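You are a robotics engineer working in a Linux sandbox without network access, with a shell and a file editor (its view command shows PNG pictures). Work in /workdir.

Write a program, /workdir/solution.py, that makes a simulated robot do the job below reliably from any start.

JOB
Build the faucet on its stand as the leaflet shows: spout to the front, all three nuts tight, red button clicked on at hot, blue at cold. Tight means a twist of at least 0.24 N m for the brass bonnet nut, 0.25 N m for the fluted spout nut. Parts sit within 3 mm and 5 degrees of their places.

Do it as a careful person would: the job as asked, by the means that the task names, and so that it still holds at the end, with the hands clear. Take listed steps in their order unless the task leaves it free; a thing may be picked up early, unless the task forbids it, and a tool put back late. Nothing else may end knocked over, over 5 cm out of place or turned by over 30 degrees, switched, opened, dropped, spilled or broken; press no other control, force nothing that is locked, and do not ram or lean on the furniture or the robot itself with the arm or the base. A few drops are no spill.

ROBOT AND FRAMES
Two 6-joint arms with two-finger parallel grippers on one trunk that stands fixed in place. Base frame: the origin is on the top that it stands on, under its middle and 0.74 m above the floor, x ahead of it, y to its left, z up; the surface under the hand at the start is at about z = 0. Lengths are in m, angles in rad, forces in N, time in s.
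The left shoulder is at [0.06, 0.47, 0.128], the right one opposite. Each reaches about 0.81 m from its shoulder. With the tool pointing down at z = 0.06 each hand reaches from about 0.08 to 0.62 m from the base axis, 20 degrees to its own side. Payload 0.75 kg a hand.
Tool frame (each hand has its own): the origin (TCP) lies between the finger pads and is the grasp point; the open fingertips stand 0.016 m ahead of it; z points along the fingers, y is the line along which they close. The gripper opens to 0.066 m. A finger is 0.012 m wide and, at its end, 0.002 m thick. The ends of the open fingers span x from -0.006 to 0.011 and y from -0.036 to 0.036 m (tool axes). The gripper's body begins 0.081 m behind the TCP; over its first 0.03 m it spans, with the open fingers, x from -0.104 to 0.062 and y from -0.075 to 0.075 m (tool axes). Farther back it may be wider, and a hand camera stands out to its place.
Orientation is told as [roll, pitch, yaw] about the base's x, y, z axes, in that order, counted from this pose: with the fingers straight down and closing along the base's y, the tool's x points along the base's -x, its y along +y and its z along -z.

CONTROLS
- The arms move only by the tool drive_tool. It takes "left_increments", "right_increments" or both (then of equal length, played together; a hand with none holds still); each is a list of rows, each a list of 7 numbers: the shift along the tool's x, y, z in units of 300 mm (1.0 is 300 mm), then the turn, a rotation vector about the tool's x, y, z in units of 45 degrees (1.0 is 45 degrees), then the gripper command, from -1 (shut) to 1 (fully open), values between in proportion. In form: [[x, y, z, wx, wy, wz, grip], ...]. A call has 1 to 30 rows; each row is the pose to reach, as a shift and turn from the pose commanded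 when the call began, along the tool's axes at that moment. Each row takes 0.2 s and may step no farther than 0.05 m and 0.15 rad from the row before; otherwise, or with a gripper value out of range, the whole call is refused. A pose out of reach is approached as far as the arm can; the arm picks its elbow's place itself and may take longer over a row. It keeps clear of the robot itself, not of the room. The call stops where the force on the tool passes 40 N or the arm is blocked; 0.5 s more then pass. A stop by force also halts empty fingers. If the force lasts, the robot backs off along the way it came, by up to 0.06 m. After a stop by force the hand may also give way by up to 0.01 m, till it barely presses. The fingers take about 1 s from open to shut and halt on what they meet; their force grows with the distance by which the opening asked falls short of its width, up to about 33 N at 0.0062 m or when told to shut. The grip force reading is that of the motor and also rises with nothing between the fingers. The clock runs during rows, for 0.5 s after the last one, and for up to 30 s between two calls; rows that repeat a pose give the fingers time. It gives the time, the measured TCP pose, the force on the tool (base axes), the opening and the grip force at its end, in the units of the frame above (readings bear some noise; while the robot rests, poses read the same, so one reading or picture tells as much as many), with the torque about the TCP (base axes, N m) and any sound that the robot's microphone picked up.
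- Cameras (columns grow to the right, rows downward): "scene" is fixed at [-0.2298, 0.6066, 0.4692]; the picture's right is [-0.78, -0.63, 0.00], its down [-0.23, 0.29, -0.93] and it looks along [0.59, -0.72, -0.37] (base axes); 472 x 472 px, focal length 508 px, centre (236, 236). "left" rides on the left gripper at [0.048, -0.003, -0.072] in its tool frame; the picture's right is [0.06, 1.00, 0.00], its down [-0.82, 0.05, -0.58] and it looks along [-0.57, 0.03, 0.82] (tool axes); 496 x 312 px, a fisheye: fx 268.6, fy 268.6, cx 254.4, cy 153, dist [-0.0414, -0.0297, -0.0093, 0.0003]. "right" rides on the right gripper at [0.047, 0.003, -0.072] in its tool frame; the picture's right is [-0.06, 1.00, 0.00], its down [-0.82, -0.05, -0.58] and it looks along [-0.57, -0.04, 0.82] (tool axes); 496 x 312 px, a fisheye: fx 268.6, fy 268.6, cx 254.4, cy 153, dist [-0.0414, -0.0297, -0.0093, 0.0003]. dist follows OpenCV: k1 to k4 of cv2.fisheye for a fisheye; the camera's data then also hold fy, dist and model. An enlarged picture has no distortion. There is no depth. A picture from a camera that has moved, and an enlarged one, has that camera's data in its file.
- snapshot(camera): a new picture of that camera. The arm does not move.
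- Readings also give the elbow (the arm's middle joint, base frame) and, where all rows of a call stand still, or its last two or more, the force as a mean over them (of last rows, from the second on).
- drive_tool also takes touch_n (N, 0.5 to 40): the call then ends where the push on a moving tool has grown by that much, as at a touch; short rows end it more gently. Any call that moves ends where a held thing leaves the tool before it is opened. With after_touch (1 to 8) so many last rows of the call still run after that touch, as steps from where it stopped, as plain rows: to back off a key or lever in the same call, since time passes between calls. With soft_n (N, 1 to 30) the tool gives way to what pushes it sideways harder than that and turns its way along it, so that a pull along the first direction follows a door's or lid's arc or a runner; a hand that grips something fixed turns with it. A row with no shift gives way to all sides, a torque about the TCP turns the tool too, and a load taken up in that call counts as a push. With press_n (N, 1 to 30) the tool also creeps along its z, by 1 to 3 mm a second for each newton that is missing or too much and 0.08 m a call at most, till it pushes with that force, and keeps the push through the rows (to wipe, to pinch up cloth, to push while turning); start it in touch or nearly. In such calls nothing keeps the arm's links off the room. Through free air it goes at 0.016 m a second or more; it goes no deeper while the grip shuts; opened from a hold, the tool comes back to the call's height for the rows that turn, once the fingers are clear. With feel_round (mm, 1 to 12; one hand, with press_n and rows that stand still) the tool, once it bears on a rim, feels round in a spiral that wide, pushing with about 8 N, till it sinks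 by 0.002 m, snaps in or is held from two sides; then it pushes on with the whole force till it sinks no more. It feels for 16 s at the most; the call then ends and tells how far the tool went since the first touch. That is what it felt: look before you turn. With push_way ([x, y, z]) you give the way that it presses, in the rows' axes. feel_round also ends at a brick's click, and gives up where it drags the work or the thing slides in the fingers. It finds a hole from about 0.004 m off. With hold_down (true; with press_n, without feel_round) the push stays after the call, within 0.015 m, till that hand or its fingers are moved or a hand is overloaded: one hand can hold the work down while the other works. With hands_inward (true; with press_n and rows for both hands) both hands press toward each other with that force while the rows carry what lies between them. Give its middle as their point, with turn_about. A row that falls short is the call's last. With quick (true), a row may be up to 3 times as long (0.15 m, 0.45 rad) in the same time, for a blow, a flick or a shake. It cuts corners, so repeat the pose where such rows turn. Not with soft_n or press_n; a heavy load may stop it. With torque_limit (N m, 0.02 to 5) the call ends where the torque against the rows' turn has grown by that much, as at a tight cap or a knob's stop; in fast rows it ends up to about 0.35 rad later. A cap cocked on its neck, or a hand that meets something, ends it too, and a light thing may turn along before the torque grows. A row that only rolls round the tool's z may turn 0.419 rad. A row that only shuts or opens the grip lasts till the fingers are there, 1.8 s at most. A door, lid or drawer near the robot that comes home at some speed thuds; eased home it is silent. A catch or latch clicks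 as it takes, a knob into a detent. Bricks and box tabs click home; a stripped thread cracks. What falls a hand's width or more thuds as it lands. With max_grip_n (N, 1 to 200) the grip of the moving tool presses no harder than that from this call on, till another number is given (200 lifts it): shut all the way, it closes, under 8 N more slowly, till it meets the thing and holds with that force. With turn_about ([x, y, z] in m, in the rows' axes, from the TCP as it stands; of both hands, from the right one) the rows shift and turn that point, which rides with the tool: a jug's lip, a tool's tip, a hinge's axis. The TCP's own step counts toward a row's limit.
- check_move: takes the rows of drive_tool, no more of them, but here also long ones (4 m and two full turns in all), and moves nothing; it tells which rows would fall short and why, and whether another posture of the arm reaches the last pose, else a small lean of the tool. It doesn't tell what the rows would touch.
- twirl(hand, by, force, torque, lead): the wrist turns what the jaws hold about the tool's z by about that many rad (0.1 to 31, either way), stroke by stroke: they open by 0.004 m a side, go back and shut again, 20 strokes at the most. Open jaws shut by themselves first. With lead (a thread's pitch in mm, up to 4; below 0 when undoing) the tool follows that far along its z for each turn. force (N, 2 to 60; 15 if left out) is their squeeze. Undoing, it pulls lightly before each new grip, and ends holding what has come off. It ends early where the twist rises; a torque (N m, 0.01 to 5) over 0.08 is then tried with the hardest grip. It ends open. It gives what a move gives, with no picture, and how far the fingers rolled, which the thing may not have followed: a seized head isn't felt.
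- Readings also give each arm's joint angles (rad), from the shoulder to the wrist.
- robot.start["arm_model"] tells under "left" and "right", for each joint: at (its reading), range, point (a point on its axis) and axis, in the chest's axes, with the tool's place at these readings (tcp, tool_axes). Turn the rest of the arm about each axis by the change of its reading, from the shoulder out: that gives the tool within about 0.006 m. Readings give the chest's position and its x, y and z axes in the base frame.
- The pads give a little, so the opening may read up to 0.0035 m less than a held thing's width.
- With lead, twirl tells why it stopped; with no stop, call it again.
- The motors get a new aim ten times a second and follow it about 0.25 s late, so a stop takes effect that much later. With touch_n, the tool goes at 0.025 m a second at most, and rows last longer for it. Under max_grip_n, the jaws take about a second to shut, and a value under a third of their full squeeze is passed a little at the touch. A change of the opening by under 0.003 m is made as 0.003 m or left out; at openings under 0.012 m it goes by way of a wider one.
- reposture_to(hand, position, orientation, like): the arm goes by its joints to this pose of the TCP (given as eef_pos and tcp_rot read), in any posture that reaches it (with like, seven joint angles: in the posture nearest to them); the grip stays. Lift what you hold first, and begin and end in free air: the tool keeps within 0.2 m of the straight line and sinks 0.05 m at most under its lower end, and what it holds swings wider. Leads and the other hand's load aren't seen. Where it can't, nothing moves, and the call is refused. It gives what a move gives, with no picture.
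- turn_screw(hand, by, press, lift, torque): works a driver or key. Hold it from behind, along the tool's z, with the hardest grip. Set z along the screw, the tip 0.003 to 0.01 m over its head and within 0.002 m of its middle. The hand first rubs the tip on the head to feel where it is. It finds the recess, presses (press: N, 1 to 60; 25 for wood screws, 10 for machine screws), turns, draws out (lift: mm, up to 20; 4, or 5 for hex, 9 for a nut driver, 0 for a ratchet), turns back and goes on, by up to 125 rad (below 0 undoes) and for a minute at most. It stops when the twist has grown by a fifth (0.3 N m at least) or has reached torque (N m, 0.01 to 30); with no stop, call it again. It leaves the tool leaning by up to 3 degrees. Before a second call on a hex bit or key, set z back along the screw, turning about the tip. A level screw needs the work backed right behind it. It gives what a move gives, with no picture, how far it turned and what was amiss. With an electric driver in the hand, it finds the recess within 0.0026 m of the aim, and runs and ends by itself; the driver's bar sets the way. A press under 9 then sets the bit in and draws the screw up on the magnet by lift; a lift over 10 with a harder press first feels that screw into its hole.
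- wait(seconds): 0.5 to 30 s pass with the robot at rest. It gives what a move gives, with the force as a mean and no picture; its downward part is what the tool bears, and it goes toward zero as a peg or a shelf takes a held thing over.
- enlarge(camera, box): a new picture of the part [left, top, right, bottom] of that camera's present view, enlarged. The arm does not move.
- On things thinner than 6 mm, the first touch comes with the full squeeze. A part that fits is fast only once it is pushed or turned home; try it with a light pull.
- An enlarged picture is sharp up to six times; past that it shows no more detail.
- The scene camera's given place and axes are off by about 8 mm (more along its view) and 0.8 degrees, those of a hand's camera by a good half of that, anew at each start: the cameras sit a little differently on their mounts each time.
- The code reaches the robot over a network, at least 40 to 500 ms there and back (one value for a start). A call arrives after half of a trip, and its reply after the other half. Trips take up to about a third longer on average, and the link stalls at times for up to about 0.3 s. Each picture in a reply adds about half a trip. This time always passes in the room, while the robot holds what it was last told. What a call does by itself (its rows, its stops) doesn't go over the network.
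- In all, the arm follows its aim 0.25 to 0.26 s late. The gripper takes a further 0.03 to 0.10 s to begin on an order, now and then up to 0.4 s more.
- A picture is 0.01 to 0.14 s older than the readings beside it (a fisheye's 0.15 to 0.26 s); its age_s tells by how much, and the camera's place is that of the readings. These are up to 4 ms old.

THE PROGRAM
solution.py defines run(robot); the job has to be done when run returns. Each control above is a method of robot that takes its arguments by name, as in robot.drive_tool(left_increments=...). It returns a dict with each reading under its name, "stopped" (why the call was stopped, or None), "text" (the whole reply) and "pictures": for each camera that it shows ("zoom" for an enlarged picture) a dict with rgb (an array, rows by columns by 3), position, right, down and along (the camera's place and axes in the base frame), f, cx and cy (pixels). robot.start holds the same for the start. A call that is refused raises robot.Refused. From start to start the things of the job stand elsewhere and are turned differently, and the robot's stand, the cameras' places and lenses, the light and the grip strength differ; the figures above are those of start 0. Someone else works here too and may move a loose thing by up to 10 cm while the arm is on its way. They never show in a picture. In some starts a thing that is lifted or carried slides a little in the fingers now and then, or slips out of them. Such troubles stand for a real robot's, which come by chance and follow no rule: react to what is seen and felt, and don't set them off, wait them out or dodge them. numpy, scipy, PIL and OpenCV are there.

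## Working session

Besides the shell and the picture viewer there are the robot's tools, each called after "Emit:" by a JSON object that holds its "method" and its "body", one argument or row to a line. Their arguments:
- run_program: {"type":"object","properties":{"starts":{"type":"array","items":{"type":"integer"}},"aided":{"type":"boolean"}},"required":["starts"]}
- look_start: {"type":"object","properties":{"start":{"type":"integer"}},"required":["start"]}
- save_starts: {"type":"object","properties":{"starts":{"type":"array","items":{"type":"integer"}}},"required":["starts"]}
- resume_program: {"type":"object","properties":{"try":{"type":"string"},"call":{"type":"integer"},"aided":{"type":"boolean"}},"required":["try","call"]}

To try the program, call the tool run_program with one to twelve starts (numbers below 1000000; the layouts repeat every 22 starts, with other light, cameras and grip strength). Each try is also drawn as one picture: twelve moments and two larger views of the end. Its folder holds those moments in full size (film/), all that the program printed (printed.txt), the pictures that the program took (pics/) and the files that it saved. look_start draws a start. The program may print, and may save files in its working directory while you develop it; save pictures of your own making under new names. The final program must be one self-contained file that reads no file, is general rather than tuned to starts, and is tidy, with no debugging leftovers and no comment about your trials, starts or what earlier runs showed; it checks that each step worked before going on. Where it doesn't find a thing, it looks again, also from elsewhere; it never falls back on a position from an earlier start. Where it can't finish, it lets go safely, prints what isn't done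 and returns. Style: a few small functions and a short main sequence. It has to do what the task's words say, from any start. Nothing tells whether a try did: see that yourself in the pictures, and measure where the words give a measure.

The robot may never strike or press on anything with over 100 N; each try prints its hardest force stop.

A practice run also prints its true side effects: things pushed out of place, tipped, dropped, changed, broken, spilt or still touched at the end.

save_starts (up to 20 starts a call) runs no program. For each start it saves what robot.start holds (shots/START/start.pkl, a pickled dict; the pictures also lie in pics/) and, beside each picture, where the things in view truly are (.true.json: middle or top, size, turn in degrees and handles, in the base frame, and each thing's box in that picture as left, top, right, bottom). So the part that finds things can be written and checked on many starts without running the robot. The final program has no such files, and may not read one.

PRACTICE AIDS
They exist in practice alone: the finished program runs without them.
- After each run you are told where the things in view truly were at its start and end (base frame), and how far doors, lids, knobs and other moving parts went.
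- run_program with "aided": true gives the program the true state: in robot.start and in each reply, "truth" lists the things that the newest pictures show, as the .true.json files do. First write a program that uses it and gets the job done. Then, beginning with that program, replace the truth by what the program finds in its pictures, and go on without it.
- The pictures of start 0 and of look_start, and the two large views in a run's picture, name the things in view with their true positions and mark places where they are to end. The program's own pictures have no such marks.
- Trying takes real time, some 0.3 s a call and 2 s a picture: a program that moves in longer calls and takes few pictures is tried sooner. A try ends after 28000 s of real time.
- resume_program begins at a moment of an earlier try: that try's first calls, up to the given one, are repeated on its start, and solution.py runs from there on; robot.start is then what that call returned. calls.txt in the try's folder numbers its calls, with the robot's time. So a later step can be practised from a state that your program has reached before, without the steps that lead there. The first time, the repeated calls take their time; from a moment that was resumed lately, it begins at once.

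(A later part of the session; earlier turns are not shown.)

```bash
cd /workdir && cat src/a_geometry.py src/b_shapes.py
```

```text
"""Builds the faucet on its stand with two arms, guided by the hand cameras and by touch.

Each hand finds where it truly is from the edges of the board and the stand. The parts are found by their colours and outlines,
looked at closely before and after they are gripped, and felt onto their posts. The main sequence is at the end of the file.
"""
from contextlib import suppress
from dataclasses import dataclass, replace
from functools import lru_cache
from itertools import product
from operator import itemgetter

import cv2
import numpy as np
from scipy.ndimage import gaussian_filter, gaussian_filter1d
from scipy.optimize import linprog
from scipy.spatial.transform import Rotation

cv2.setNumThreads(1)
MM, DEGREE = 0.001, np.pi / 180
BACK, LEFT, UP = np.eye(3)
FIRST = itemgetter(0)


class Trouble(Exception):
    """A step did not work out."""


# ---------------------------------------------------------------- poses

def turn(vector):
    return cv2.Rodrigues(np.asarray(vector, float))[0]


def pose(position=(0, 0, 0), rotation=np.eye(3)):
    matrix = np.eye(4)
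    matrix[:3, :3], matrix[:3, 3] = rotation, position
    return matrix


def nudged(matrix, step):
    """The pose shifted by step[:3] and turned by step[3:] about its own origin."""
    return pose(matrix[:3, 3] + step[:3], turn(step[3:]) @ matrix[:3, :3])


def gap(a, b):
    """The step that nudges pose a into pose b."""
    return np.r_[b[:3, 3] - a[:3, 3], Rotation.from_matrix(b[:3, :3] @ a[:3, :3].T).as_rotvec()]


def raised(matrix, height):
    return pose(matrix[:3, 3] + height * UP, matrix[:3, :3])


def placed(matrix, points):
    return points @ matrix[:3, :3].T + matrix[:3, 3]


def pointing(yaw, lean=0.0):
    """Tool axes with the camera facing along yaw and the fingers leaning out that way."""
    return turn(yaw * UP) @ turn([0, -lean, 0]) @ np.diag([-1.0, 1.0, -1.0])


def upright(x, y, z, yaw=0.0):
    return pose((x, y, z), turn(yaw * UP))


def bearing(vector):
    return np.arctan2(vector[1], vector[0])


def wrapped(angle, period=2 * np.pi):
    return (angle + period / 2) % period - period / 2


def tilt(matrix):
    """The angle between a pose's z axis and the vertical."""
    return np.arccos(np.clip(matrix[2, 2], -1, 1))


def lattice(reach, step, *axes):
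    """Shifts along the axes, up to reach either way."""
    ticks = np.arange(-round(reach / step), round(reach / step) + 1) * step
    return np.stack(np.meshgrid(*[ticks] * len(axes)), -1).reshape(-1, len(axes)) @ np.array(axes, float)


def invert(matrix):
    return pose(-matrix[:3, 3] @ matrix[:3, :3], matrix[:3, :3].T)


def spread(*deviations):
    """A covariance from standard deviations."""
    return np.diag(np.hstack(deviations) ** 2.0)


def unit(vectors):
    return vectors / (np.linalg.norm(vectors, axis=-1, keepdims=True) + 1e-12)


def slopes(function, size, step=1e-5):
    """Value and Jacobian of a vector function at zero."""
    value = function(np.zeros(size))
    return value, np.stack([(function(e * step) - value) / step for e in np.eye(size)], -1)


# ---------------------------------------------------------------- pictures

def camera_pose(picture):
    axes = np.array([picture['right'], picture['down'], picture['along']]).T
    return pose(picture['position'], Rotation.from_matrix(axes).as_matrix())


class View:
    """An undistorted picture with its camera's pose in the kit's frame."""

    def __init__(self, picture, camera, fingers=()):
        self.rgb = picture['rgb']
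        self.f, self.centre = picture['f'], np.array([picture['cx'], picture['cy']]) - 0.5
        self.camera, self.grains = camera, {}
        self.clear = np.zeros(self.rgb.shape[:2], np.uint8)
        self.clear[3:-3, 3:-3] = 1
        for corners in fingers:
            hull = cv2.convexHull(self.pixels(corners, np.eye(4)).round().astype(np.int32))
            cv2.fillConvexPoly(self.clear, hull, 0)

    @property
    def eye(self):
        return self.camera[:3, 3]

    def pixels(self, points, camera=None):
        camera = self.camera if camera is None else camera
        local = (points - camera[:3, 3]) @ camera[:3, :3]
        return np.clip(self.centre + self.f * local[..., :2] / np.maximum(local[..., 2:], 1e-4), -2e4, 2e4)

    def colours(self, pixels):
        return cv2.remap(np.float32(self.rgb), pixels.astype(np.float32), None, cv2.INTER_LINEAR, borderMode=cv2.BORDER_REPLICATE)

    def shows(self, pixels):
        x, y = np.clip(pixels.round().astype(int), 0, np.array(self.clear.shape[::-1]) - 1).T
        return self.clear[y, x].T > 0

    def trace(self, points, along, camera=None):
        """An outline's pixels and its normals there."""
        at = self.pixels(points, camera)
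        run = unit(self.pixels(points + 1e-5 * along, camera) - at)
        return at, run[..., ::-1] * [-1, 1]

    def smooth(self):
        return cv2.GaussianBlur(np.float32(self.rgb), None, 0.7)

    def grain(self, blur):
        """How clearly an edge runs through each pixel, as a vector at twice its normal's angle, and whether the pixel is clear.

        To save memory, these are bytes, with 128 for 0 and 255 for 1.
        """
        if blur not in self.grains:
            dx, dy = (cv2.Sobel(self.smooth(), -1, *order, scale=1 / 8) for order in ((1, 0), (0, 1)))
            grain = np.dstack([(dx * dx - dy * dy).sum(2), 2 * (dx * dy).sum(2)]) * self.clear[..., None]
            grain /= (dx * dx + dy * dy).sum(2, keepdims=True) + 40
            self.grains[blur] = np.uint8(np.dstack([cv2.GaussianBlur(grain, None, blur), self.clear]) * 127 + 128.5)
        return self.grains[blur]

    def agreement(self, points, along, shifts, slack):
        """For each shift of an outline: how much of it runs along edges (within about slack), and how much is in view."""
        middle, axes = shifts.mean(0), self.camera[:3, :3]
        _, normal = self.trace(points + middle, along)
        a, b = (shifts @ axes).astype(np.float32), ((points - self.eye) @ axes).astype(np.float32)
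        scale = np.float32(self.f) / np.maximum(a[:, 2:] + b[:, 2], np.float32(MM))
        x, y = ((a[:, k:k + 1] + b[:, k]) * scale + np.float32(self.centre[k]) for k in (0, 1))
        blur = max(0.6, round(2 * slack * float(np.median(scale[0]))) / 2)
        weights = np.zeros((len(points), 3, 2), np.float32)
        weights[:, 0, 0], weights[:, 1, 0], weights[:, 2, 1] = normal[:, 0] ** 2 - normal[:, 1] ** 2, 2 * normal.prod(1), 1
        grain = cv2.remap(self.grain(blur), x, y, cv2.INTER_LINEAR, borderValue=(128, 128, 128)) - np.float32(128)
        return (grain.reshape(len(shifts), -1) @ weights.reshape(-1, 2)).T / (127 * len(points))

    def edges(self, at, normal, tint, reach):
        """How far along each normal the strongest edge lies, and its strength.

        An outline runs anticlockwise round what it bounds; tint weighs the colours so that this is
        the brighter side, or is zero where any change of colour will do.
        """
        offsets = np.arange(-np.ceil(reach.max()) - 2, np.ceil(reach.max()) + 2.1, 0.5)
        across = at[:, None] + offsets[:, None] * normal[:, None]
        change = -2 * gaussian_filter1d(self.colours(across), 1.6, axis=1, order=1)
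        score = np.where(tint.any(1)[:, None], (change * tint[:, None]).sum(2), np.linalg.norm(change, axis=2))
        peaks = (score >= np.roll(score, 1, 1)) & (score > np.roll(score, -1, 1)) & (abs(offsets) <= reach[:, None])
        merit = np.where(peaks & self.shows(across), score * np.exp(-(offsets / reach[:, None]) ** 2), 0)
        best, rows = np.clip(merit.argmax(1), 1, len(offsets) - 2), np.arange(len(at))
        before, peak, after = (score[rows, best + k] for k in (-1, 0, 1))
        offset = offsets[best] + np.clip(0.25 * (before - after) / np.minimum(before - 2 * peak + after, -1e-6), -0.5, 0.5)
        return offset, np.where(merit[rows, best] > 0, peak, 0)


def fit(view, outline, camera_at, doubt, farthest=45, bent=lambda points, step: points):
    """Lays an outline onto the view's edges.

    camera_at(step) is the camera's pose in the outline's frame, bent(points, step) tells where the outline's points then lie,
    and doubt is the covariance of step.
    Gives the step, the information that the edges hold about it, and the share of them that fit.
    """
    prior, step = np.linalg.inv(doubt), np.zeros(len(doubt))
    for narrowing in (1, 1, 0.6, 0.35, 0.2, 0.1, 0.05, 0):
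        camera = camera_at(step)
        lines = outline(camera[:3, 3])
        seen = view.shows(view.pixels(lines[0], camera))
        if seen.sum() < 15:
            return 0 * step, 0 * doubt, 0.0
        points, along, tint = (column[seen] for column in lines)
        at, normal = view.trace(bent(points, step), along, camera)
        _, jacobian = slopes(lambda more: (view.pixels(bent(points, step + more), camera_at(step + more)) * normal).sum(1),
                             len(step))
        reach = 2 + np.minimum(3 * np.sqrt(((jacobian @ doubt) * jacobian).sum(1)), farthest) * narrowing
        offset, strength = view.edges(at, normal, tint, reach)
        more = 0 * step
        for _ in range(8):
            trust = 3 * (strength > 7) / (1 + (3 * (jacobian @ more - offset) / reach) ** 2) ** 2
            information = (jacobian.T * trust) @ jacobian
            more = np.linalg.solve(information + prior, (jacobian.T * trust) @ offset - prior @ step)
        step = step + more
    return step, information, np.mean((strength > 7) & (abs(offset) < 0.8))


def segments(corners, spacing):
    """Points and direction along each stretch of a broken line."""
    for a, b in zip(corners, corners[1:]):
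        count = int(np.linalg.norm(b - a) / spacing) + 1
        yield a + (np.arange(count)[:, None] + 0.5) / count * (b - a), unit(b - a)


def joined(lines):
    """Points, directions and tints of several lines as one outline."""
    return [np.vstack([np.broadcast_to(line[k], line[0].shape) for line in lines]).astype(float) for k in range(3)]


# ---------------------------------------------------------------- the board and the stand
# The kit's frame: origin on the bench under the middle of the stand, x to the back, y toward HOT.
# The stand may slide a little on the board; the frame goes with the stand.

BOARD_TOP, STAND_TOP = 12 * MM, 42.5 * MM
BOARD = np.array([-87.4, 177.3, -350, 350]) * MM
STAND = np.array([-55.05, 55.05, -150.1, 150.1]) * MM
HOT, MIDDLE, COLD = 101.6 * MM, 0.0, -101.6 * MM
STAND_BEVEL = 2.5 * MM
LABELS = ((np.array([-51.7, -33.3, 76.5, 126.8]) * MM, STAND_TOP, (1, -1, 0)),
          (np.array([-51.7, -33.3, -126.8, -76.5]) * MM, STAND_TOP, (-1, 0, 1)),
          (np.array([-87.3, -63.5, -325.5, -205.2]) * MM, BOARD_TOP, (-0.3, 0.3, 1)))


def sides(rectangle, height):
    """Points, direction and outward normal of each side of a level rectangle."""
    x0, x1, y0, y1 = rectangle
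    corners = np.c_[[x0, x1, x1, x0, x0], [y0, y0, y1, y1, y0], [height] * 5]
    return [(points, along, np.cross(along, UP)) for points, along in segments(corners, 4 * MM)]


def kit_outline(eye):
    """The edges of board, stand and labels as seen from the eye: points, directions and tints."""
    lines = []
    for points, along, out in sides(BOARD, BOARD_TOP):
        lines.append((points * [1, 1, (eye - points[0]) @ out < 0], along, (1, 0, -1)))
    for points, along, out in sides(STAND, STAND_TOP):
        beyond, above = (eye - points[0]) @ out, eye[2] - STAND_TOP
        if beyond < 0:
            lines.append((points + STAND_BEVEL * (unit(out * above - UP * beyond) - out - UP), along, (-1, 0, 1)))
    lines += [(points, along, tint) for rectangle, height, tint in LABELS for points, along, _ in sides(rectangle, height)]
    return joined(lines)


def slid(x, y, yaw):
    return upright(x, y, 0, yaw)


def with_board_slid(points, slide):
    return np.where(points[:, 2:] < 2 * BOARD_TOP, placed(slid(*slide), points), points)


def overhead(view, xs, ys, height):
    """The picture laid out on a level plane, and where it shows that plane."""
    pixels = view.pixels(np.stack(np.broadcast_arrays(xs[:, None], ys[None], height), -1))
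    return view.colours(pixels), view.shows(pixels)


def find_kit(view):
    """The kit's rough pose in the frame of the view's camera pose, by the look of the stand; or None."""
    cell = 4 * MM
    xs, ys = np.arange(0, 0.7, cell), np.arange(-0.5, 0.5, cell)
    rgb, shown = overhead(view, xs, ys, STAND_TOP)
    chroma = np.dstack([rgb[..., 0] - rgb[..., 2], rgb[..., 0] - rgb[..., 1]]) / (rgb.sum(2, keepdims=True) + 30)
    chroma = (chroma * shown[..., None]).astype(np.float32)
    grid = np.stack(np.meshgrid(*[np.arange(-45, 46) * cell] * 2, indexing='ij'), -1)
    best = (0.45, None)
    for yaw in np.radians(np.arange(-180, 180, 4)):
        x, y = (grid @ turn(yaw * UP)[:2, :2]).transpose(2, 0, 1)
        pattern = np.zeros((*x.shape, 2), np.float32)
        for (x0, x1, y0, y1), colour in ((BOARD * 2, (-0.15, -0.08)), (BOARD, (0.2, 0.08)), (STAND, (0, 0)),
                                         (LABELS[0][0], (0.3, 0.3)), (LABELS[1][0], (-0.3, -0.1))):
            pattern[(x0 < x) & (x < x1) & (y0 < y) & (y < y1)] = colour
        _, score, _, (column, row) = cv2.minMaxLoc(cv2.matchTemplate(chroma, pattern, cv2.TM_CCOEFF_NORMED))
        if score > best[0]:
            best = (score, pose((xs[row + 45], ys[column + 45], 0), turn(yaw * UP)))
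    return best[1]


# ---------------------------------------------------------------- the parts' shapes

def circle(radius, height, count=6):
    angles = np.arange(count) * 2 * np.pi / count
    return np.c_[radius * np.cos(angles), radius * np.sin(angles), np.full(count, height)]


class Solid:
    """A solid of revolution. Its profile (r, z in mm) runs outward, up, and back in; frame places its axis.

    Smooth corners of the profile show only against the background, plain ones not at all.
    """

    def __init__(self, *profile, frame=np.eye(4), smooth=(), plain=()):
        self.profile, self.frame, self.smooth, self.plain = np.array(profile) * MM, frame, smooth, plain
        self.normals = unit(np.roll(self.profile, -1, 0) - self.profile)[:, ::-1] * [1, -1]
        self.section = np.zeros((400, 200), np.uint8)
        cv2.fillPoly(self.section, [(np.array(profile) * 4).round().astype(np.int32) + [0, 1]], 1)
        self.section[:, 1:] = cv2.erode(self.section, np.ones((3, 3), np.uint8))[:, 1:]

    def holds(self, points):
        x, y, z = np.moveaxis(placed(invert(self.frame), points) * (4 / MM), -1, 0)
        return self.section[np.clip(z + 1.5, 0, 399).astype(int), np.minimum(np.hypot(x, y) + 0.5, 199).astype(int)] > 0

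    def skin(self):
        """Points all over its surface."""
        profile = np.vstack([self.profile, *(points for points, _ in segments(self.profile, 3 * MM))])
        return placed(self.frame, np.vstack([circle(r, z, int(r / (0.4 * MM)) + 1) for r, z in profile]))

    def lines(self, eye, spacing):
        """Its rims and flanks as seen from the eye."""
        eye = placed(invert(self.frame), eye)
        distance, lines = max(np.hypot(*eye[:2]), MM), []
        for k, (r, z) in enumerate(self.profile):
            if r == 0 or k in self.plain:
                continue
            out = circle(1, 0, int(2 * np.pi * r / spacing))
            before, after = (nr * (out @ eye - r) + nz * (eye[2] - z) > 0 for nr, nz in self.normals[[k - 1, k]])
            out = out[(before != after) | (before & (k not in self.smooth))]
            lines.append((out * r + z * UP, np.cross(UP, out)))
            (nr, nz), (r1, z1) = self.normals[k], self.profile[(k + 1) % len(self.profile)]
            cosine = (r - nz * (eye[2] - z) / nr) / distance if nr > 0.05 else 1
            for angle in (bearing(eye) + sign * np.arccos(cosine) for sign in (1, -1) if abs(cosine) < 1):
                out = np.array([np.cos(angle), np.sin(angle), 0])
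                lines += segments([out * r + z * UP, out * r1 + z1 * UP], spacing)
        return [(placed(self.frame, points), along @ self.frame[:3, :3].T, 0) for points, along in lines]


class Shape:
    """Solids, broken lines and unseen bulk (mm), with the origin in the middle of the part's foot."""

    def __init__(self, *solids, wires=(), bulk=()):
        self.solids, self.wires = solids, [np.array(wire) * MM for wire in wires]
        self.cloud = np.vstack([*(solid.skin() for solid in solids), *self.wires, np.reshape(bulk, (-1, 3)) * MM])
        self.size = np.linalg.norm(self.cloud, axis=1).max()
        self.middle = self.cloud.mean(0)
        self.radius = np.linalg.norm(self.cloud - self.middle, axis=1).max()
        self.round = len(solids) == 1 and not wires

    def outline(self, eye, spacing=1.2 * MM):
        lines = [(points, along, 0) for wire in self.wires for points, along in segments(wire, spacing)]
        lines = joined(lines + [line for solid in self.solids for line in solid.lines(eye, spacing)])
        rays = lines[0][:, None] + unit(eye - lines[0])[:, None] * np.geomspace(0.7 * MM, 60 * MM, 24)[:, None]
        hidden = np.any([solid.holds(rays).any(1) for solid in self.solids], 0)
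        return [column[~hidden] for column in lines]


def match(view, shape, place, shifts, turns, slack=0.5 * MM):
    """The shape's pose that suits the view best, within the shifts and turns from place, and how clearly it shows there."""
    def clarity(at, shifts):
        points, along, _ = shape.outline(placed(invert(at), view.eye))
        agreeing, seen = view.agreement(placed(at, points), along @ at[:3, :3].T, shifts, slack)
        return agreeing / np.maximum(seen, 0.3)

    scores = np.array([clarity(nudged(place, np.r_[0, 0, 0, vector]), shifts) for vector in turns])
    scores -= 0.05 * np.linalg.norm(turns, axis=1)[:, None] + 0.06 * np.linalg.norm(shifts, axis=1) / abs(shifts).max()
    best_turn, best_shift = np.unravel_index(scores.argmax(), scores.shape)
    place = nudged(place, np.r_[shifts[best_shift], turns[best_turn]])
    pixels = view.f * slack / np.linalg.norm(place[:3, 3] - view.eye)
    doubt = spread([0.01 * MM] * 3, [0.02 if shape.size > 0.1 else 1e-4] * 3)
    doubt[:3, :3] += shifts.T @ shifts / len(shifts)
    doubt[3:, 3:] += turns.T @ turns / len(turns)
    step, _, _ = fit(view, shape.outline, lambda more: invert(nudged(place, more)) @ view.camera, doubt, farthest=2 * pixels + 1)
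    place = nudged(place, step)
    return place, clarity(place, np.zeros((1, 3)))[0]


@lru_cache(None)
def rough_outline(shape, direction):
    return shape.outline(0.25 * unit(np.array(direction)), 2.2 * MM)[:2]


def hexagon(flats, height):
    return circle(flats / np.sqrt(3), height)[np.arange(7) % 6]


def arm_of_cross(k):
    frame = pose(11 * MM * UP, turn(k * np.pi / 2 * UP) @ turn([0, np.pi / 2, 0]))
    return Solid((0, 9), (4, 10), (3.5, 19), (6, 25), (6, 28), (3.5, 31), (0, 31), frame=frame, smooth=range(7))


def rod(start, end, radius):
    """A round rod between two points (x, z)."""
    run = np.subtract(end, start)
    frame = pose(np.insert(start, 1, 0) * MM, turn([0, np.arctan2(*run), 0]))
    return Solid((0, 0), (radius, 0), (radius, np.hypot(*run)), (0, np.hypot(*run)), frame=frame, smooth=[1], plain=[2])


def hole_of_plate(y):
    return Solid((13.7, 11.5), (20, 11.5), (20, 14), (13.7, 14), frame=pose((0, y, 0)), plain=(0, 1, 2))


PLATE = Shape(*map(hole_of_plate, (HOT, MIDDLE, COLD)),
              bulk=[(x, y, z) for x in range(-28, 29, 2) for y in range(-130, 131, 2) for z in (0, 14)
                    if np.hypot(x, max(abs(y) - 102, 0)) <= 28])
SIDE_POST = Shape(Solid((0, 0), (13, 0), (13, 28.5), (12, 31.5), (9.7, 31.5), (9.7, 2), (0, 2), smooth=[2]))
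MIDDLE_POST = Shape(Solid((0, 0), (13, 0), (13, 73.7), (12, 76.7), (7.4, 76.7), (7.4, 52), (0, 52), smooth=[2]))
CARTRIDGE = Shape(Solid((0, 0), (9, 0), (9, 23), (12, 23), (12, 27), (4, 27), (4, 67), (3, 70), (0, 70), smooth=[6]))
GASKET = Shape(Solid((4.6, 0), (12.5, 0), (12.5, 2.5), (4.6, 2.5)))
BONNET = Shape(Solid((13, 0), (16, 0), (16, 20), (14.4, 22), (4.7, 22), (4.7, 18.5), (13, 18.5), plain=(1, 2, 3, 6)),
               wires=[hexagon(32, 0), hexagon(32, 20), hexagon(29.2, 22), *zip(hexagon(32, 0)[1:], hexagon(32, 20)[1:])])
DOME = Shape(Solid((23.5, 0), (26.3, 0), (26.3, 2), (24.2, 4), (23.8, 24), (22.7, 30), (19.5, 34.2), (15, 36.5), (4.9, 38),
                   (4.9, 33), (16, 33), (21, 26), smooth=(4, 5, 6, 7), plain=(9, 10, 11)))
HANDLE = Shape(Solid((4.3, 0), (10.5, 0), (10.5, 18), (8.8, 20), (4.3, 20)), *map(arm_of_cross, range(4)))
RING = Shape(Solid((13.65, 0), (18.6, 0), (19.4, 0.8), (19.4, 3.2), (18.6, 4), (13.65, 4), smooth=(2, 3), plain=(1, 4)))
DIVERTER = Shape(Solid((0, 0), (6.5, 0), (6.5, 9), (4, 9), (4, 18), (6.5, 18), (6.5, 35), (5.5, 36), (0, 36), smooth=[6]))
CAP = Shape(Solid((0, 0), (19.1, 0), (19.1, 20), (17.9, 23.3), (11, 28), (0, 29), smooth=(2, 4)))
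BUTTON = Shape(Solid((0, 0), (10.4, 0), (10.4, 9.2), (9.8, 11.6), (0, 13.8), smooth=[2]))
HUB = Solid((13.7, 0), (20, 0), (20, 40), (18, 42), (13.7, 42), plain=[0])
SPOUT = Shape(HUB, rod((19, 20), (48, 22), 7.8), rod((48, 22), (132, 62), 7.8), rod((132, 62), (150, 61), 7.8),
              rod((160, 28), (160, 46), 10))

RING_SHIFTS = np.vstack([lattice(7 * MM, MM, BACK, LEFT) + height * MM * UP for height in range(-9, 7, 3)])
RING_TILTS = np.vstack([circle(0, 0, 1), circle(0.22, 0, 8), circle(0.45, 0, 12), circle(0.66, 0, 16)])
# A ring may hang on the top of the middle post. For each tilt: how far out and how high its middle then is.
RING_HANGS = [pose((out * way + height * UP) * MM, turn(angle * DEGREE * np.cross(UP, way))) @ pose(-2 * MM * UP)
              for angle, out, height in ((22, 0.5, 116.5), (31, 1.5, 116.5), (40, 3.4, 117), (48, 5, 119), (56, 6.8, 118.5),
                                         (66, 9, 117.5), (77, 11.5, 115))
              for way in circle(1, 0, 20)]


def fit_ring(view, place):
    """A ring's pose close to place, and the share of its outline that fits; the fingers may have squeezed it oval."""
    across = unit(view.camera[:3, 0] @ place[:3, :3] * [1, 1, 0])
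    oval = np.diag([1, 1, 0]) - 2 * np.outer(across, across)
    doubt = spread([1.5 * MM] * 3, 0.08, 0.08, 1e-4, 0.02)
    step, _, share = fit(view, RING.outline, lambda more: invert(nudged(place, more[:6])) @ view.camera, doubt,
                         farthest=15, bent=lambda points, more: points + more[6] * points @ oval)
    return nudged(place, step[:6]), share


def match_ring(view, place):
    """The same for a ring that may have shifted farther, or hang cocked."""
    best = fit_ring(view, place)
    for vector in RING_TILTS:
        if best[1] < 0.7:
            start = nudged(upright(*place[:3, 3], bearing(place[:, 0])), np.r_[0, 0, 0, vector])
            start, _ = match(view, RING, start, RING_SHIFTS, np.zeros((1, 3)), 0.7 * MM)
            best = max(best, fit_ring(view, start), key=lambda sighting: sighting[1])
    return best


def match_hanging_ring(view):
    """The pose of a ring that hangs on the top of the middle post, or None; seen edge-on, it cannot be told."""
    best, least = None, 0.47
    for start in RING_HANGS:
        if unit(view.eye - start[:3, 3]) @ start[:3, 2] > 0.3:
            place, _ = match(view, RING, start, lattice(2 * MM, MM, BACK, LEFT, UP), np.zeros((1, 3)), 0.7 * MM)
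            place, share = fit_ring(view, place)
            shift, swing = np.linalg.norm(gap(start, place).reshape(2, 3), axis=1)
            if share > least and shift < 3.5 * MM and swing < 0.2 and tilt(place) > 16 * DEGREE:
                best, least = place, share
    return best
```

```bash
cd /workdir && cat src/c_hand.py src/d_parts.py
```

```text
# ---------------------------------------------------------------- the arms

JOINTS = [0, 1, 3, 4, 5, 6]
OPEN = 66 * MM
WRIST, REACH = 0.2, 0.596
TOUCH = 13  # N: more than the joints' friction shows in the force
STIFFNESS = np.array([200, 200, 320, 90, 70, 14.0])
PLAY = np.array([3, 17, 6.8, 2.5, 3, 3.3]) / 1000
SAG = np.array([0, 21, 6, 0, 0, 0]) / 1000
# One finger, from its pad's face outward (tool axes): as two convex pieces, and the edge of its tip.
FINGER = np.array([[[-3.8, -0.4, 16.8], [7.6, -0.4, 16.8], [-3.8, 2.8, 16.8], [7.6, 2.8, 16.8],
                    [-11, -0.4, -25], [19, -0.4, -25], [-11, 22, -25], [19, 22, -25]],
                   [[-11, 2, -20], [19, 2, -20], [-11, 22, -20], [19, 22, -20],
                    [-14, 2, -58], [19, 2, -58], [-14, 50, -50], [19, 50, -45]]]) * MM
FINGERTIP = np.array([[7, 0, 16.3], [-3.2, 0, 16.3], [-6.7, 0, -5]]) * MM


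@lru_cache(None)
def gripper(opening):
    """Points on the fingers, the gripper's body and the camera, in the tool's frame; the fingertips come first."""
    fingers = [(x, sign * (opening / MM / 2 + y), 16.5 - back) for back in range(0, 97, 6) for sign in (1, -1)
               for x in np.linspace(max(-4 - 0.17 * back, -14), min(8 + 0.27 * back, 19), 5)
               for y in np.linspace(0, min(2.8 + 0.46 * back, 42), 3)]
    body = [(x, y, z) for x in np.linspace(-104, 62, 15) for y in np.linspace(-75, 75, 13) for z in (-81, -115)]
    camera = [(x, y, z) for x in (32, 45, 58, 70) for y in (-22, -7, 7, 22) for z in (-60, -85)]
    return np.array(fingers + body + camera) * MM


class Chain:
    """An arm's kinematics as the motors tell them, in the base frame."""

    def __init__(self, start, side):
        model, chest = start['arm_model'][side], pose(start['chest position'], np.array(start['chest axes']).T)
        self.zero, self.range = np.array(model['at'])[JOINTS], np.array(model['range'])[JOINTS]
        self.points = placed(chest, np.array(model['point'])[JOINTS])
        self.axes = unit(np.array(model['axis'])[JOINTS] @ chest[:3, :3].T)
        self.tool = chest @ pose(model['tcp'], Rotation.from_matrix(np.array(model['tool_axes']).T).as_matrix())

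    def forward(self, angles):
        """The tool's pose and the Jacobian."""
        moved, points, axes = np.eye(4), [], []
        for point, axis, angle in zip(self.points, self.axes, angles - self.zero):
            points.append(placed(moved, point))
            axes.append(moved[:3, :3] @ axis)
            rotation = turn(axis * angle)
            moved = moved @ pose(point - rotation @ point, rotation)
        tool = moved @ self.tool
        return tool, np.vstack([np.cross(axes, tool[:3, 3] - np.array(points)).T, np.transpose(axes)])

    def inverse(self, goal, angles, forward=None):
        """Joint angles for a pose, or None where it is out of reach."""
        for _ in range(40):
            tool, jacobian = (forward or self.forward)(angles)
            miss = gap(tool, goal)
            if abs(miss).max() < 2e-5:
                return angles if abs(angles[5]) < self.range[5, 1] else None
            step = np.linalg.solve(jacobian.T @ jacobian + 1e-6 * np.eye(6), jacobian.T @ miss)
            angles = angles + step * min(1, 0.4 / abs(step).max())
            angles = np.r_[np.clip(angles[:5], *self.range[:5].T), wrapped(angles[5])]
        return None


class Hand:
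    """An arm with its gripper and camera. It works in the kit's frame and learns its own errors.

    The errors are: joint offsets (0-5), sag (6-7), the camera's mount (8-13), the base's place (14-17),
    the board's slide under the stand (18-20) and a rest (21-26) that holds only near where it was seen.
    """

    SLIDE = np.array([0.5, 0.5, 1.5]) * MM
    REST = np.array([0.7, 0.7, 0.7, 2, 2, 1.5]) * MM

    def __init__(self, robot, side):
        self.robot, self.side, self.chain = robot, side, Chain(robot.start, side)
        self.outward = 1 if side == 'left' else -1
        self.seat = self.mount = invert(self.chain.tool) @ camera_pose(robot.start['pictures'][side])
        self.lens = robot.start['pictures'][side]
        self.kit = np.eye(4)
        self.errors = np.zeros(27)
        self.doubt = spread(0.03, 0.015, 0.015, 0.05, 0.02, 0.05, 0.03, 0.03, [0.004] * 3, [0.006] * 3,
                            0.03, 0.03, 0.002, 0.08, self.SLIDE, self.REST)
        self.angles = self.order = self.chain.zero
        self.bias, self.old_bias, self.lessons, self.stop = np.zeros(6), np.zeros(6), 0, None
        self.opening, self.load, self.grip, self.snaps, self.mishaps = OPEN, None, None, 0, []
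        self.note(robot.start)

    # ---- where the hand is

    def base(self, errors):
        return slid(*errors[18:21]) @ upright(*errors[14:18]) @ invert(self.kit)

    def camera(self, errors=None, angles=None):
        errors, angles = self.errors if errors is None else errors, self.angles if angles is None else angles
        forearm = 0.3 * np.cos(angles[1] + angles[2] - 1.37)
        upper_arm = 0.306 * np.sin(angles[1] + 0.196)
        sag = np.array([0, errors[6] * (upper_arm + forearm - 0.45), errors[7] * (forearm - 0.3), 0, 0, 0])
        tool = self.base(errors) @ self.chain.forward(angles + errors[:6] + sag)[0]
        return nudged(tool, errors[21:]) @ nudged(self.mount, errors[8:14])

    def true_forward(self, angles):
        axes = self.base(self.errors)[:3, :3]
        return self.camera(angles=angles) @ invert(self.seat), np.kron(np.eye(2), axes) @ self.chain.forward(angles)[1]

    @property
    def tool(self):
        return self.true_forward(self.angles)[0]

    def angles_for(self, goal, near=None):
        return self.chain.inverse(goal, self.angles if near is None else near, self.true_forward)

    def reaches(self, goal):
        return self.angles_for(goal) is not None

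    @property
    def shoulder(self):
        return placed(self.base(self.errors), self.chain.points[1])

    def arm(self, tool):
        """From the shoulder to the wrist, for a pose of the tool."""
        return placed(tool, -WRIST * UP) - self.shoulder

    def within_reach(self, tool):
        """The pose, drawn in toward the shoulder if need be."""
        arm = self.arm(tool)
        excess = np.hypot(*arm[:2]) - np.sqrt(REACH ** 2 - arm[2] ** 2)
        return pose(tool[:3, 3] - max(excess, 0) * unit(arm * [1, 1, 0]), tool[:3, :3])

    def above(self, goal):
        return self.tool[2, 3] - goal[2, 3]

    def note(self, reply):
        """Takes in the readings of a reply."""
        self.reply, side = reply, self.side
        self.width, self.force = reply[side + '_width'], np.array(reply[side + '_wrist_force'])
        self.twist = reply[side + '_moment'][2]
        rotation = Rotation.from_euler('xyz', reply[side + '_tcp_rot']).as_matrix() @ pointing(0)
        self.arrive(pose(reply[side + '_eef_pos'], rotation), np.array(reply[side + '_joint angles'])[JOINTS])

    def arrive(self, tool, near):
        """Follows the hand to a read pose; the farther it went, the less of the local rest holds."""
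        angles = self.chain.inverse(tool, near)
        angles = near if angles is None else angles
        keep = np.ones(27)
        keep[21:] = np.exp(-np.linalg.norm((angles - self.angles) * [1, 1, 0.6, 1, 0.6, 0.3]) / 0.6)
        self.errors = self.errors * keep
        self.doubt = self.doubt * np.outer(keep, keep) + np.diag(np.r_[np.zeros(21), self.REST ** 2] * (1 - keep ** 2))
        self.angles = angles

    # ---- seeing

    def fingers(self):
        """The fingers' pieces in the camera's frame."""
        to_camera = invert(self.seat)
        return [placed(to_camera, (piece + [0, self.width / 2, 0]) * [1, sign, 1]) for piece in FINGER for sign in (1, -1)]

    def picture(self, box, hidden=()):
        picture = self.robot.enlarge(camera=self.side, box=[float(edge) for edge in box])['pictures']['zoom']
        return View(picture, self.camera(), [*self.fingers(), *hidden])

    def close_up(self, points, margin=10 * MM):
        """An enlarged picture of the points, as far as they lie round the fingers."""
        camera, lens = self.camera(), self.lens
        local = (points - camera[:3, 3]) @ camera[:3, :3]
        matrix = np.array([[lens['f'], 0, lens['cx']], [0, lens['fy'], lens['cy']], [0, 0, 1]])
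        pixels = cv2.fisheye.projectPoints(local[None], np.zeros(3), np.zeros(3), matrix, np.array(lens['dist']))[0][0]
        margin *= lens['f'] / np.linalg.norm(local, axis=1).min()
        return self.picture([*np.clip(pixels.min(0) - margin, (100, 0), (370, 270)),
                             *np.clip(pixels.max(0) + margin, (140, 40), (410, 310))])

    def locate(self):
        """Finds where the hand truly is from the kit's edges in a wide picture; returns that, or None if they did not show."""
        view = self.picture([60, 0, 450, 220], [placed(invert(self.seat), self.load.cloud())] if self.load else [])
        slide = self.errors[18:21]
        self.doubt[18:21, 18:21] += spread(self.SLIDE)

        def mismatch(errors):
            return np.r_[gap(view.camera, self.camera(errors)), errors[18:21] - slide]

        _, jacobian = slopes(lambda more: mismatch(self.errors + more), 27)
        for widening, least in ((1, 0.4), (9, 0.7)):
            rest = spread([0.2 * MM] * 3, [0.001] * 3, [0] * 3) * widening
            step, information, share = fit(view, kit_outline, lambda more: nudged(view.camera, more[:6]),
                                           jacobian @ self.doubt @ jacobian.T * widening + rest,
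                                           bent=lambda points, more: with_board_slid(points, slide + more[6:]))
            if share > least:
                break
        else:
            log('  LOCATE FAILED %.2f' % share, keep(view, 'locate'))  #D
            return None
        if widening > 1 or np.linalg.norm(step[:3]) > 2.5 * MM or share < 0.55: log('   locate', widening, '%.2f' % share, mm(step[:6]))  #D
        self.doubt[21:, 21:] += rest[:6, :6]
        doubt = jacobian @ self.doubt @ jacobian.T
        gain = self.doubt @ jacobian.T @ np.linalg.inv(doubt)
        self.doubt = self.doubt - gain @ (doubt - np.linalg.inv(np.linalg.inv(doubt) + information)) @ gain.T
        view.camera, slide = nudged(view.camera, step[:6]), slide + step[6:]
        for _ in range(3):
            self.errors = self.errors - gain @ mismatch(self.errors)
        return view

    def find_fingertips(self):
        """How well the open fingertips show, and how the camera sits by that."""
        view, guess = self.picture([120, 20, 390, 290]), nudged(self.mount, self.errors[8:14])
        view.clear[3:-3, 3:-3] = 1
        tips = [(FINGERTIP[::sign] + [0, self.width / 2, 0]) * [1, sign, 1] for sign in (1, -1)]
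        outline = joined([(points, along, -0.6) for tip in tips for points, along in segments(tip, 0.5 * MM)])
        doubt = spread([2.5 * MM] * 3, 0.001, 0.001, 0.007)
        step, _, share = fit(view, lambda eye: outline, lambda more: nudged(guess, more), doubt)
        log('   tips %.2f' % share, mm(step))  #D
        return share, nudged(guess, step)

    # ---- moving

    def send(self, orders, **options):
        """Drives through joint orders; tells whether nothing stopped it."""
        queue, haste = [], 3 if 'quick' in options else 1
        for before, order in zip([self.order, *orders], orders):
            step = gap(self.chain.forward(before)[0], self.chain.forward(order)[0])
            count = int(max(np.linalg.norm(step[:3]) / 0.044, np.linalg.norm(step[3:]) / 0.145) / haste) + 1
            queue += [before + (order - before) * (k + 1) / count for k in range(count)]
        for first in range(0, len(queue), 30):
            start, batch = invert(self.chain.forward(self.order)[0]), queue[first:first + 30]
            steps = [gap(np.eye(4), start @ self.chain.forward(order)[0]) for order in batch]
            rows = [[*map(float, step / ([0.3] * 3 + [np.pi / 4] * 3)), 2 * self.opening / OPEN - 1] for step in steps]
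            self.note(self.robot.drive_tool(**{self.side + '_increments': rows}, **options))
            trace_call(self, batch)  #D
            self.order = batch[-1]
            self.snaps += 'snap' in self.reply['text'] or 'click' in self.reply['text']
            self.stop = self.reply['stopped'] or 'out of reach' in self.reply['text'] and 'the arm fell short'
            if self.old_bias is None and (self.stop or self.force[2] > 2 * TOUCH):
                self.old_bias = np.clip(self.bias, -0.025, 0.025)
            if self.stop:
                self.order = self.angles
                return False
        return True

    def restate(self):
        """Sets the commanded pose anew, in free air: at the start and after a stop or a hard push it is known only roughly."""
        self.bias, self.old_bias = self.old_bias, None
        order = np.clip(self.angles + self.lead(self.angles), *self.chain.range.T)
        tool = self.chain.forward(order)[0]
        orientation = Rotation.from_matrix(tool[:3, :3] @ pointing(0).T).as_euler('xyz')
        before = self.tool  #D
        with suppress(self.robot.Refused):
            self.note(self.robot.reposture_to(hand=self.side, position=tool[:3, 3].tolist(), orientation=orientation.tolist(),
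                                              like=np.insert(order, 2, 0).tolist()))
            self.order = order
        log('   restate', mm(gap(before, self.tool)), self.force, self.order is order)  #D

    def learn(self, angles, shares):
        """Makes up for a share of how far the hand has ended from joint angles, along and about each axis."""
        jacobian = self.chain.forward(angles)[1]
        self.bias = np.clip(self.bias + np.linalg.solve(jacobian, shares * (jacobian @ (angles - self.angles))), -0.06, 0.06)

    def lead(self, angles, way=np.zeros(6), press=0):
        """How far the order has to run ahead of joints that turn that way while the hand presses down."""
        lever = self.chain.forward(angles)[1][2]
        lead = self.bias - SAG + way * PLAY - press * lever / STIFFNESS
        lead[1] += (lever[1] + 0.4) * (0.035 - 0.027 * way[1])
        return lead

    def follow(self, path, press=None, way=np.zeros(6), **options):
        """Goes through joint angles. In free air (no press) it learns from how far it ends off."""
        orders, last = [], self.angles
        for angles in path:
            turning = abs(angles - last) > 5e-4
            way, last = np.where(turning, np.sign(angles - last), way), np.where(turning, angles, last)
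            orders.append(np.clip(last + self.lead(last, way, press or 0), *self.chain.range.T))
        done = self.send([(self.order + orders[0]) / 2, *orders, orders[-1]], **options)
        if done and press is None and self.force[2] < TOUCH:
            self.lessons += 1
            self.learn(last, np.maximum([0.3, 0.3, 0.5, 0.5, 0.5, 0.3], 1 / self.lessons))
        return done

    def path(self, goals, pace):
        """Joint angles along straight lines through the poses."""
        start, path = self.tool, [self.angles]
        for goal in goals:
            step = gap(start, goal)
            count = int(max(np.linalg.norm(step[:3]) / pace, np.linalg.norm(step[3:]) / 0.11)) + 1
            for k in range(count):
                path.append(self.angles_for(nudged(start, step * (k + 1) / count), path[-1]))
                if path[-1] is None:
                    raise Trouble('a place is out of reach')
            start = goal
        return path[1:]

    def move(self, *goals, pace=30 * MM, press=None):
        if not self.follow(self.path(goals, pace), press):
            raise Trouble(f'the {self.side} hand was stopped: {self.stop}')

    def settle(self, goal, slack):
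        """Goes to a pose gently, and again while it ends too high or more than slack to the side; a touch from below ends it."""
        trace = []  #D
        for _ in range(8):
            self.move(goal, pace=4 * MM)
            trace.append('%.1f/%.1f' % (np.linalg.norm(gap(goal, self.tool)[:2]) / MM, self.above(goal) / MM))  #D
            if self.force[2] > TOUCH or self.above(goal) < 0.8 * MM and np.linalg.norm(gap(goal, self.tool)[:2]) < slack:
                break
        log('   settle', *trace)  #D

    def inch(self, aim, most, way=1, clear=np.inf):
        """Steps down (or up) to just past aim, or until most newtons move the hand no farther.

        Down to the height clear above aim it is free, and steers for the line through aim.
        """
        push, snaps, step = 0, self.snaps, 3 * MM
        trace = []  #D
        while push <= most + 8 * (way * self.force[2] < most + 4) and way * self.above(aim) > -2 * MM and self.snaps == snaps:
            height = self.above(aim)
            angles = self.path([raised(aim, height - way * step)], 1)[-1]
            order = angles + self.lead(angles, way * self.downward(), way * push)
            if not self.send([(self.order + order) / 2, order]):
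                self.check_stop()
                break
            if self.above(aim) > clear:
                self.learn(angles, np.array([0.4, 0.4, 0, 0, 0, 0]))
            gone = way * (height - self.above(aim))
            trace.append('%.1f/%.0f' % (self.above(aim) / MM, self.force[2]) + ('~%.1f' % (np.linalg.norm(gap(aim, self.tool)[:2]) / MM)) * int(clear < 1))  #D
            push = max(0, push + 4 * (gone < step / 2) - 2 * (gone > 1.5 * step))
            if self.force[2] > 32 and gone < 0.6 * MM:
                break
        if trace: log('   sink' if way > 0 else '   up', most, ' '.join(trace if len(trace) < 8 else trace[:2] + ['..'] + trace[-4:]), mm(gap(aim, self.tool))[:2])  #D

    def check_stop(self):
        """A stop by force is no trouble while pressing; any other is."""
        if 'force' not in self.stop:
            raise Trouble(f'the {self.side} hand was stopped: {self.stop}')

    def rise(self, height, pace=5 * MM):
        self.move(self.within_reach(raised(self.tool, height)), pace=pace, press=0)

    def jaws(self, opening):
        self.opening = opening
        self.send([self.order])
        self.send([self.order] * 2)

    def holding(self):
        """Whether the fingers are as far apart as their grip on the load should leave them."""
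        return abs(self.width - self.opening) > MM and abs(self.width / MM - self.grip.width) < self.grip.give

    def downward(self):
        """The way that the joints turn when the hand sinks."""
        return np.clip(2 * np.linalg.solve(self.true_forward(self.angles)[1], [0, 0, -1, 0, 0, 0]), -1, 1)


# ---------------------------------------------------------------- the kinds of part
# A colour is a list of ranges of log(R/G), log(B/G) and log(G), in hundredths, against the board's wood.

CHROME = [((-32, 10, -90), (12, 46, 90))]
BRASS = [((-12, -150, -90), (30, -22, 90)), ((-26, 12, 10), (0, 42, 90))]
WHITE = [((-28, 8, 5), (0, 42, 90))]
BLACK = [((-32, -8, -250), (16, 55, -72))]
BRICK = [((34, -6, -85), (72, 26, -15))]
GREEN = [((-110, -35, -100), (-45, 18, 45))]
RED = [((74, 12, -170), (160, 62, -40))]
BLUE = [((-110, 68, -110), (-46, 150, 10))]


@dataclass(frozen=True, eq=False)
class Grip:
    """How the fingers hold a part (mm and degrees, in the part's frame).

    They come down to the height low, opened to approach; told to close to shut, they rest at width, within give.
    """
    low: float
    approach: float
    width: float
    release: float
    shut: float = 0
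    give: float = 3
    along: float = 0
    aside: float = 0
    spins: tuple = tuple(range(0, 360, 15))
    pitches: tuple = (0, 4, -4, 8, -8, 12, -12, 17, -17, 22, -22)
    rises: tuple = (0,)

    def tool(self, spin, pitch):
        """The tool's pose, with the fingertips' lower corner at the height low."""
        axes = pointing(spin * DEGREE, pitch * DEGREE)
        height = self.low + 4 * abs(np.cos(pitch * DEGREE)) + 5.5 * abs(np.sin(pitch * DEGREE))
        return pose((np.array([self.along, 0, height]) - axes @ [1.9, self.aside, 12]) * MM, axes)


@dataclass(frozen=True, eq=False)
class Kind:
    """A kind of part: how it looks and may lie about, and how the fingers fit it, press on its face, carry, turn and flip it.

    It has its colour at the spots (mm), and its outline shows with at least that clarity.
    After a fall, it is looked for tipped by up to tips degrees. Laid down, it leans by droop degrees.
    """
    name: str
    shape: Shape
    colour: list
    spots: np.ndarray
    clarity: float
    grip: Grip
    face: Grip
    count: int = 1
    rests: tuple = (np.eye(4),)
    carry: Grip = None
    lever: Grip = None
    flip: Grip = None
    tips: float = 0
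    droop: float = 0


def rests(yaws=(0,), pitch=0, height=0):
    """Poses in which a part may rest on a level top."""
    return tuple(pose(height * MM * UP, turn(yaw * DEGREE * UP) @ turn(pitch * DEGREE * LEFT)) for yaw in yaws)


def face(height, opening):
    """The fingertips set on a part's top, on both sides of what sticks out of it."""
    return Grip(height, opening, 0, opening + 9, pitches=(0, 4, 8, 12))


def every(degrees, first=0):
    return tuple(range(first, 360, degrees))


deck_plate = Kind('deck plate', PLATE, CHROME, clarity=0.3,
                  spots=np.array([(x, y, 12) for x in (-19, 19) for y in (-110, -40, 40, 110)]),
                  rests=rests(np.arange(0, 180, 1.5)), face=face(14, 31),
                  grip=Grip(1.5, 66, 55, 66, spins=(90, 270)), carry=Grip(2.5, 26, 14, 26, aside=21, spins=(90, 270)))
cartridge = Kind('cartridge', CARTRIDGE, WHITE, clarity=0.25, spots=circle(8, 25), count=2, tips=180, face=face(27, 13),
                 grip=Grip(30, 24, 7, 22), flip=Grip(30, 17, 7, 22, rises=(0, 9, 18, 26)))
gasket = Kind('gasket', GASKET, BRICK, clarity=0.3, spots=circle(8.5, 2.5), count=2, tips=90,
              rests=rests() + rests(height=8.4), face=face(2.5, 13), grip=Grip(-2, 37, 24, 36))
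bonnet_nut = Kind('bonnet nut', BONNET, BRASS, clarity=0.25, spots=circle(10, 22), count=2, tips=180,
                  rests=rests(range(0, 60, 10)), face=face(22, 14),
                  grip=Grip(6, 46, 31, 46, spins=every(60)), flip=Grip(6, 48, 34, 48, give=5, spins=every(60, 30)))
diverter = Kind('diverter', DIVERTER, GREEN, clarity=0.15, spots=np.outer([21, 25, 29, 33], UP),
                rests=rests() + rests(every(10), 90, 6.5), face=face(36, 0),
                grip=Grip(24, 27, 11.5, 24), carry=Grip(28, 17.5, 11.5, 20))
seal_ring = Kind('seal ring', RING, BLACK, clarity=0.3, spots=circle(16.5, 4, 8), count=2,
                 rests=rests() + rests(height=8), face=face(4, 31), grip=Grip(-3, 52, 39, 50, shut=38.8, spins=every(30)))
spout = Kind('spout', SPOUT, CHROME, clarity=0.2,
             spots=np.r_[circle(16, 42, 4), [(35, 0, 24), (60, 0, 30), (90, 0, 45), (120, 0, 60), (145, 0, 64)]],
             rests=sum((rests(every(2), pitch, pitch / 3) for pitch in (3, 7, 11, 15)), ()), droop=11, face=face(42, 31),
             grip=Grip(32.5, 54, 39.6, 54, spins=(90, 270), pitches=(0, 4, -4, 8, -8)),
             carry=Grip(17, 34, 15, 36, along=55, spins=(0, 180)), lever=Grip(38, 34, 15, 30, along=100, spins=(0, 180)))
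spout_nut = Kind('spout nut', CAP, CHROME, clarity=0.28, spots=circle(9, 27), face=face(29, 0), grip=Grip(8, 52, 37, 50))
dome = Kind('dome', DOME, CHROME, clarity=0.35, spots=circle(13, 36), count=2, tips=180, face=face(37.7, 14),
            grip=Grip(10, 64, 49, 62), flip=Grip(10, 64, 50, 64, give=4.5))
BETWEEN_ARMS = Grip(5, 38, 23, 35, give=4, spins=every(90, 45))
handle = Kind('handle', HANDLE, CHROME, clarity=0.18, spots=np.r_[circle(26, 14, 4), circle(17, 13, 4)], count=2,
              rests=rests(range(0, 90, 6)), face=face(20, 12), grip=BETWEEN_ARMS, lever=BETWEEN_ARMS)
red_button = Kind('red button', BUTTON, RED, clarity=0.35, spots=circle(4, 12), face=face(13.5, 0), grip=Grip(3, 33, 19.6, 33))
blue_button = replace(red_button, name='blue button', colour=BLUE, clarity=0.25)

# A ring stays round only in a light grip, in a firmer one while it is round the diverter, or held by its wall.
# It is not quite round, so a light grip holds only across some of its diameters.
RING_ON_PEG = [replace(seal_ring.grip, shut=shut, spins=every(30, spin))
               for spin, shut in ((0, 38.8), (0, 38.8), (0, 38.8), (7, 38.8), (23, 38.8), (15, 38.8), (11, 38.5), (19, 38.5))]
RING_ON_POST = replace(seal_ring.grip, shut=37.4, spins=every(15))
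RING_BY_WALL = Grip(0.8, 17, 5.5, 12.5, aside=16, pitches=(0, 4, -4, 8, -8))

# The kinds that are surest to be known come first.
KINDS = (deck_plate, seal_ring, red_button, blue_button, gasket, diverter, cartridge, bonnet_nut, dome, handle, spout, spout_nut)


@dataclass(eq=False)
class Part:
    kind: Kind
    place: np.ndarray

    def cloud(self):
        return placed(self.place, self.kind.shape.cloud)

    def askew(self):
        """Whether it lies otherwise than its kind rests."""
        return min(abs(tilt(self.place) - tilt(rest)) for rest in self.kind.rests) > 0.05
```

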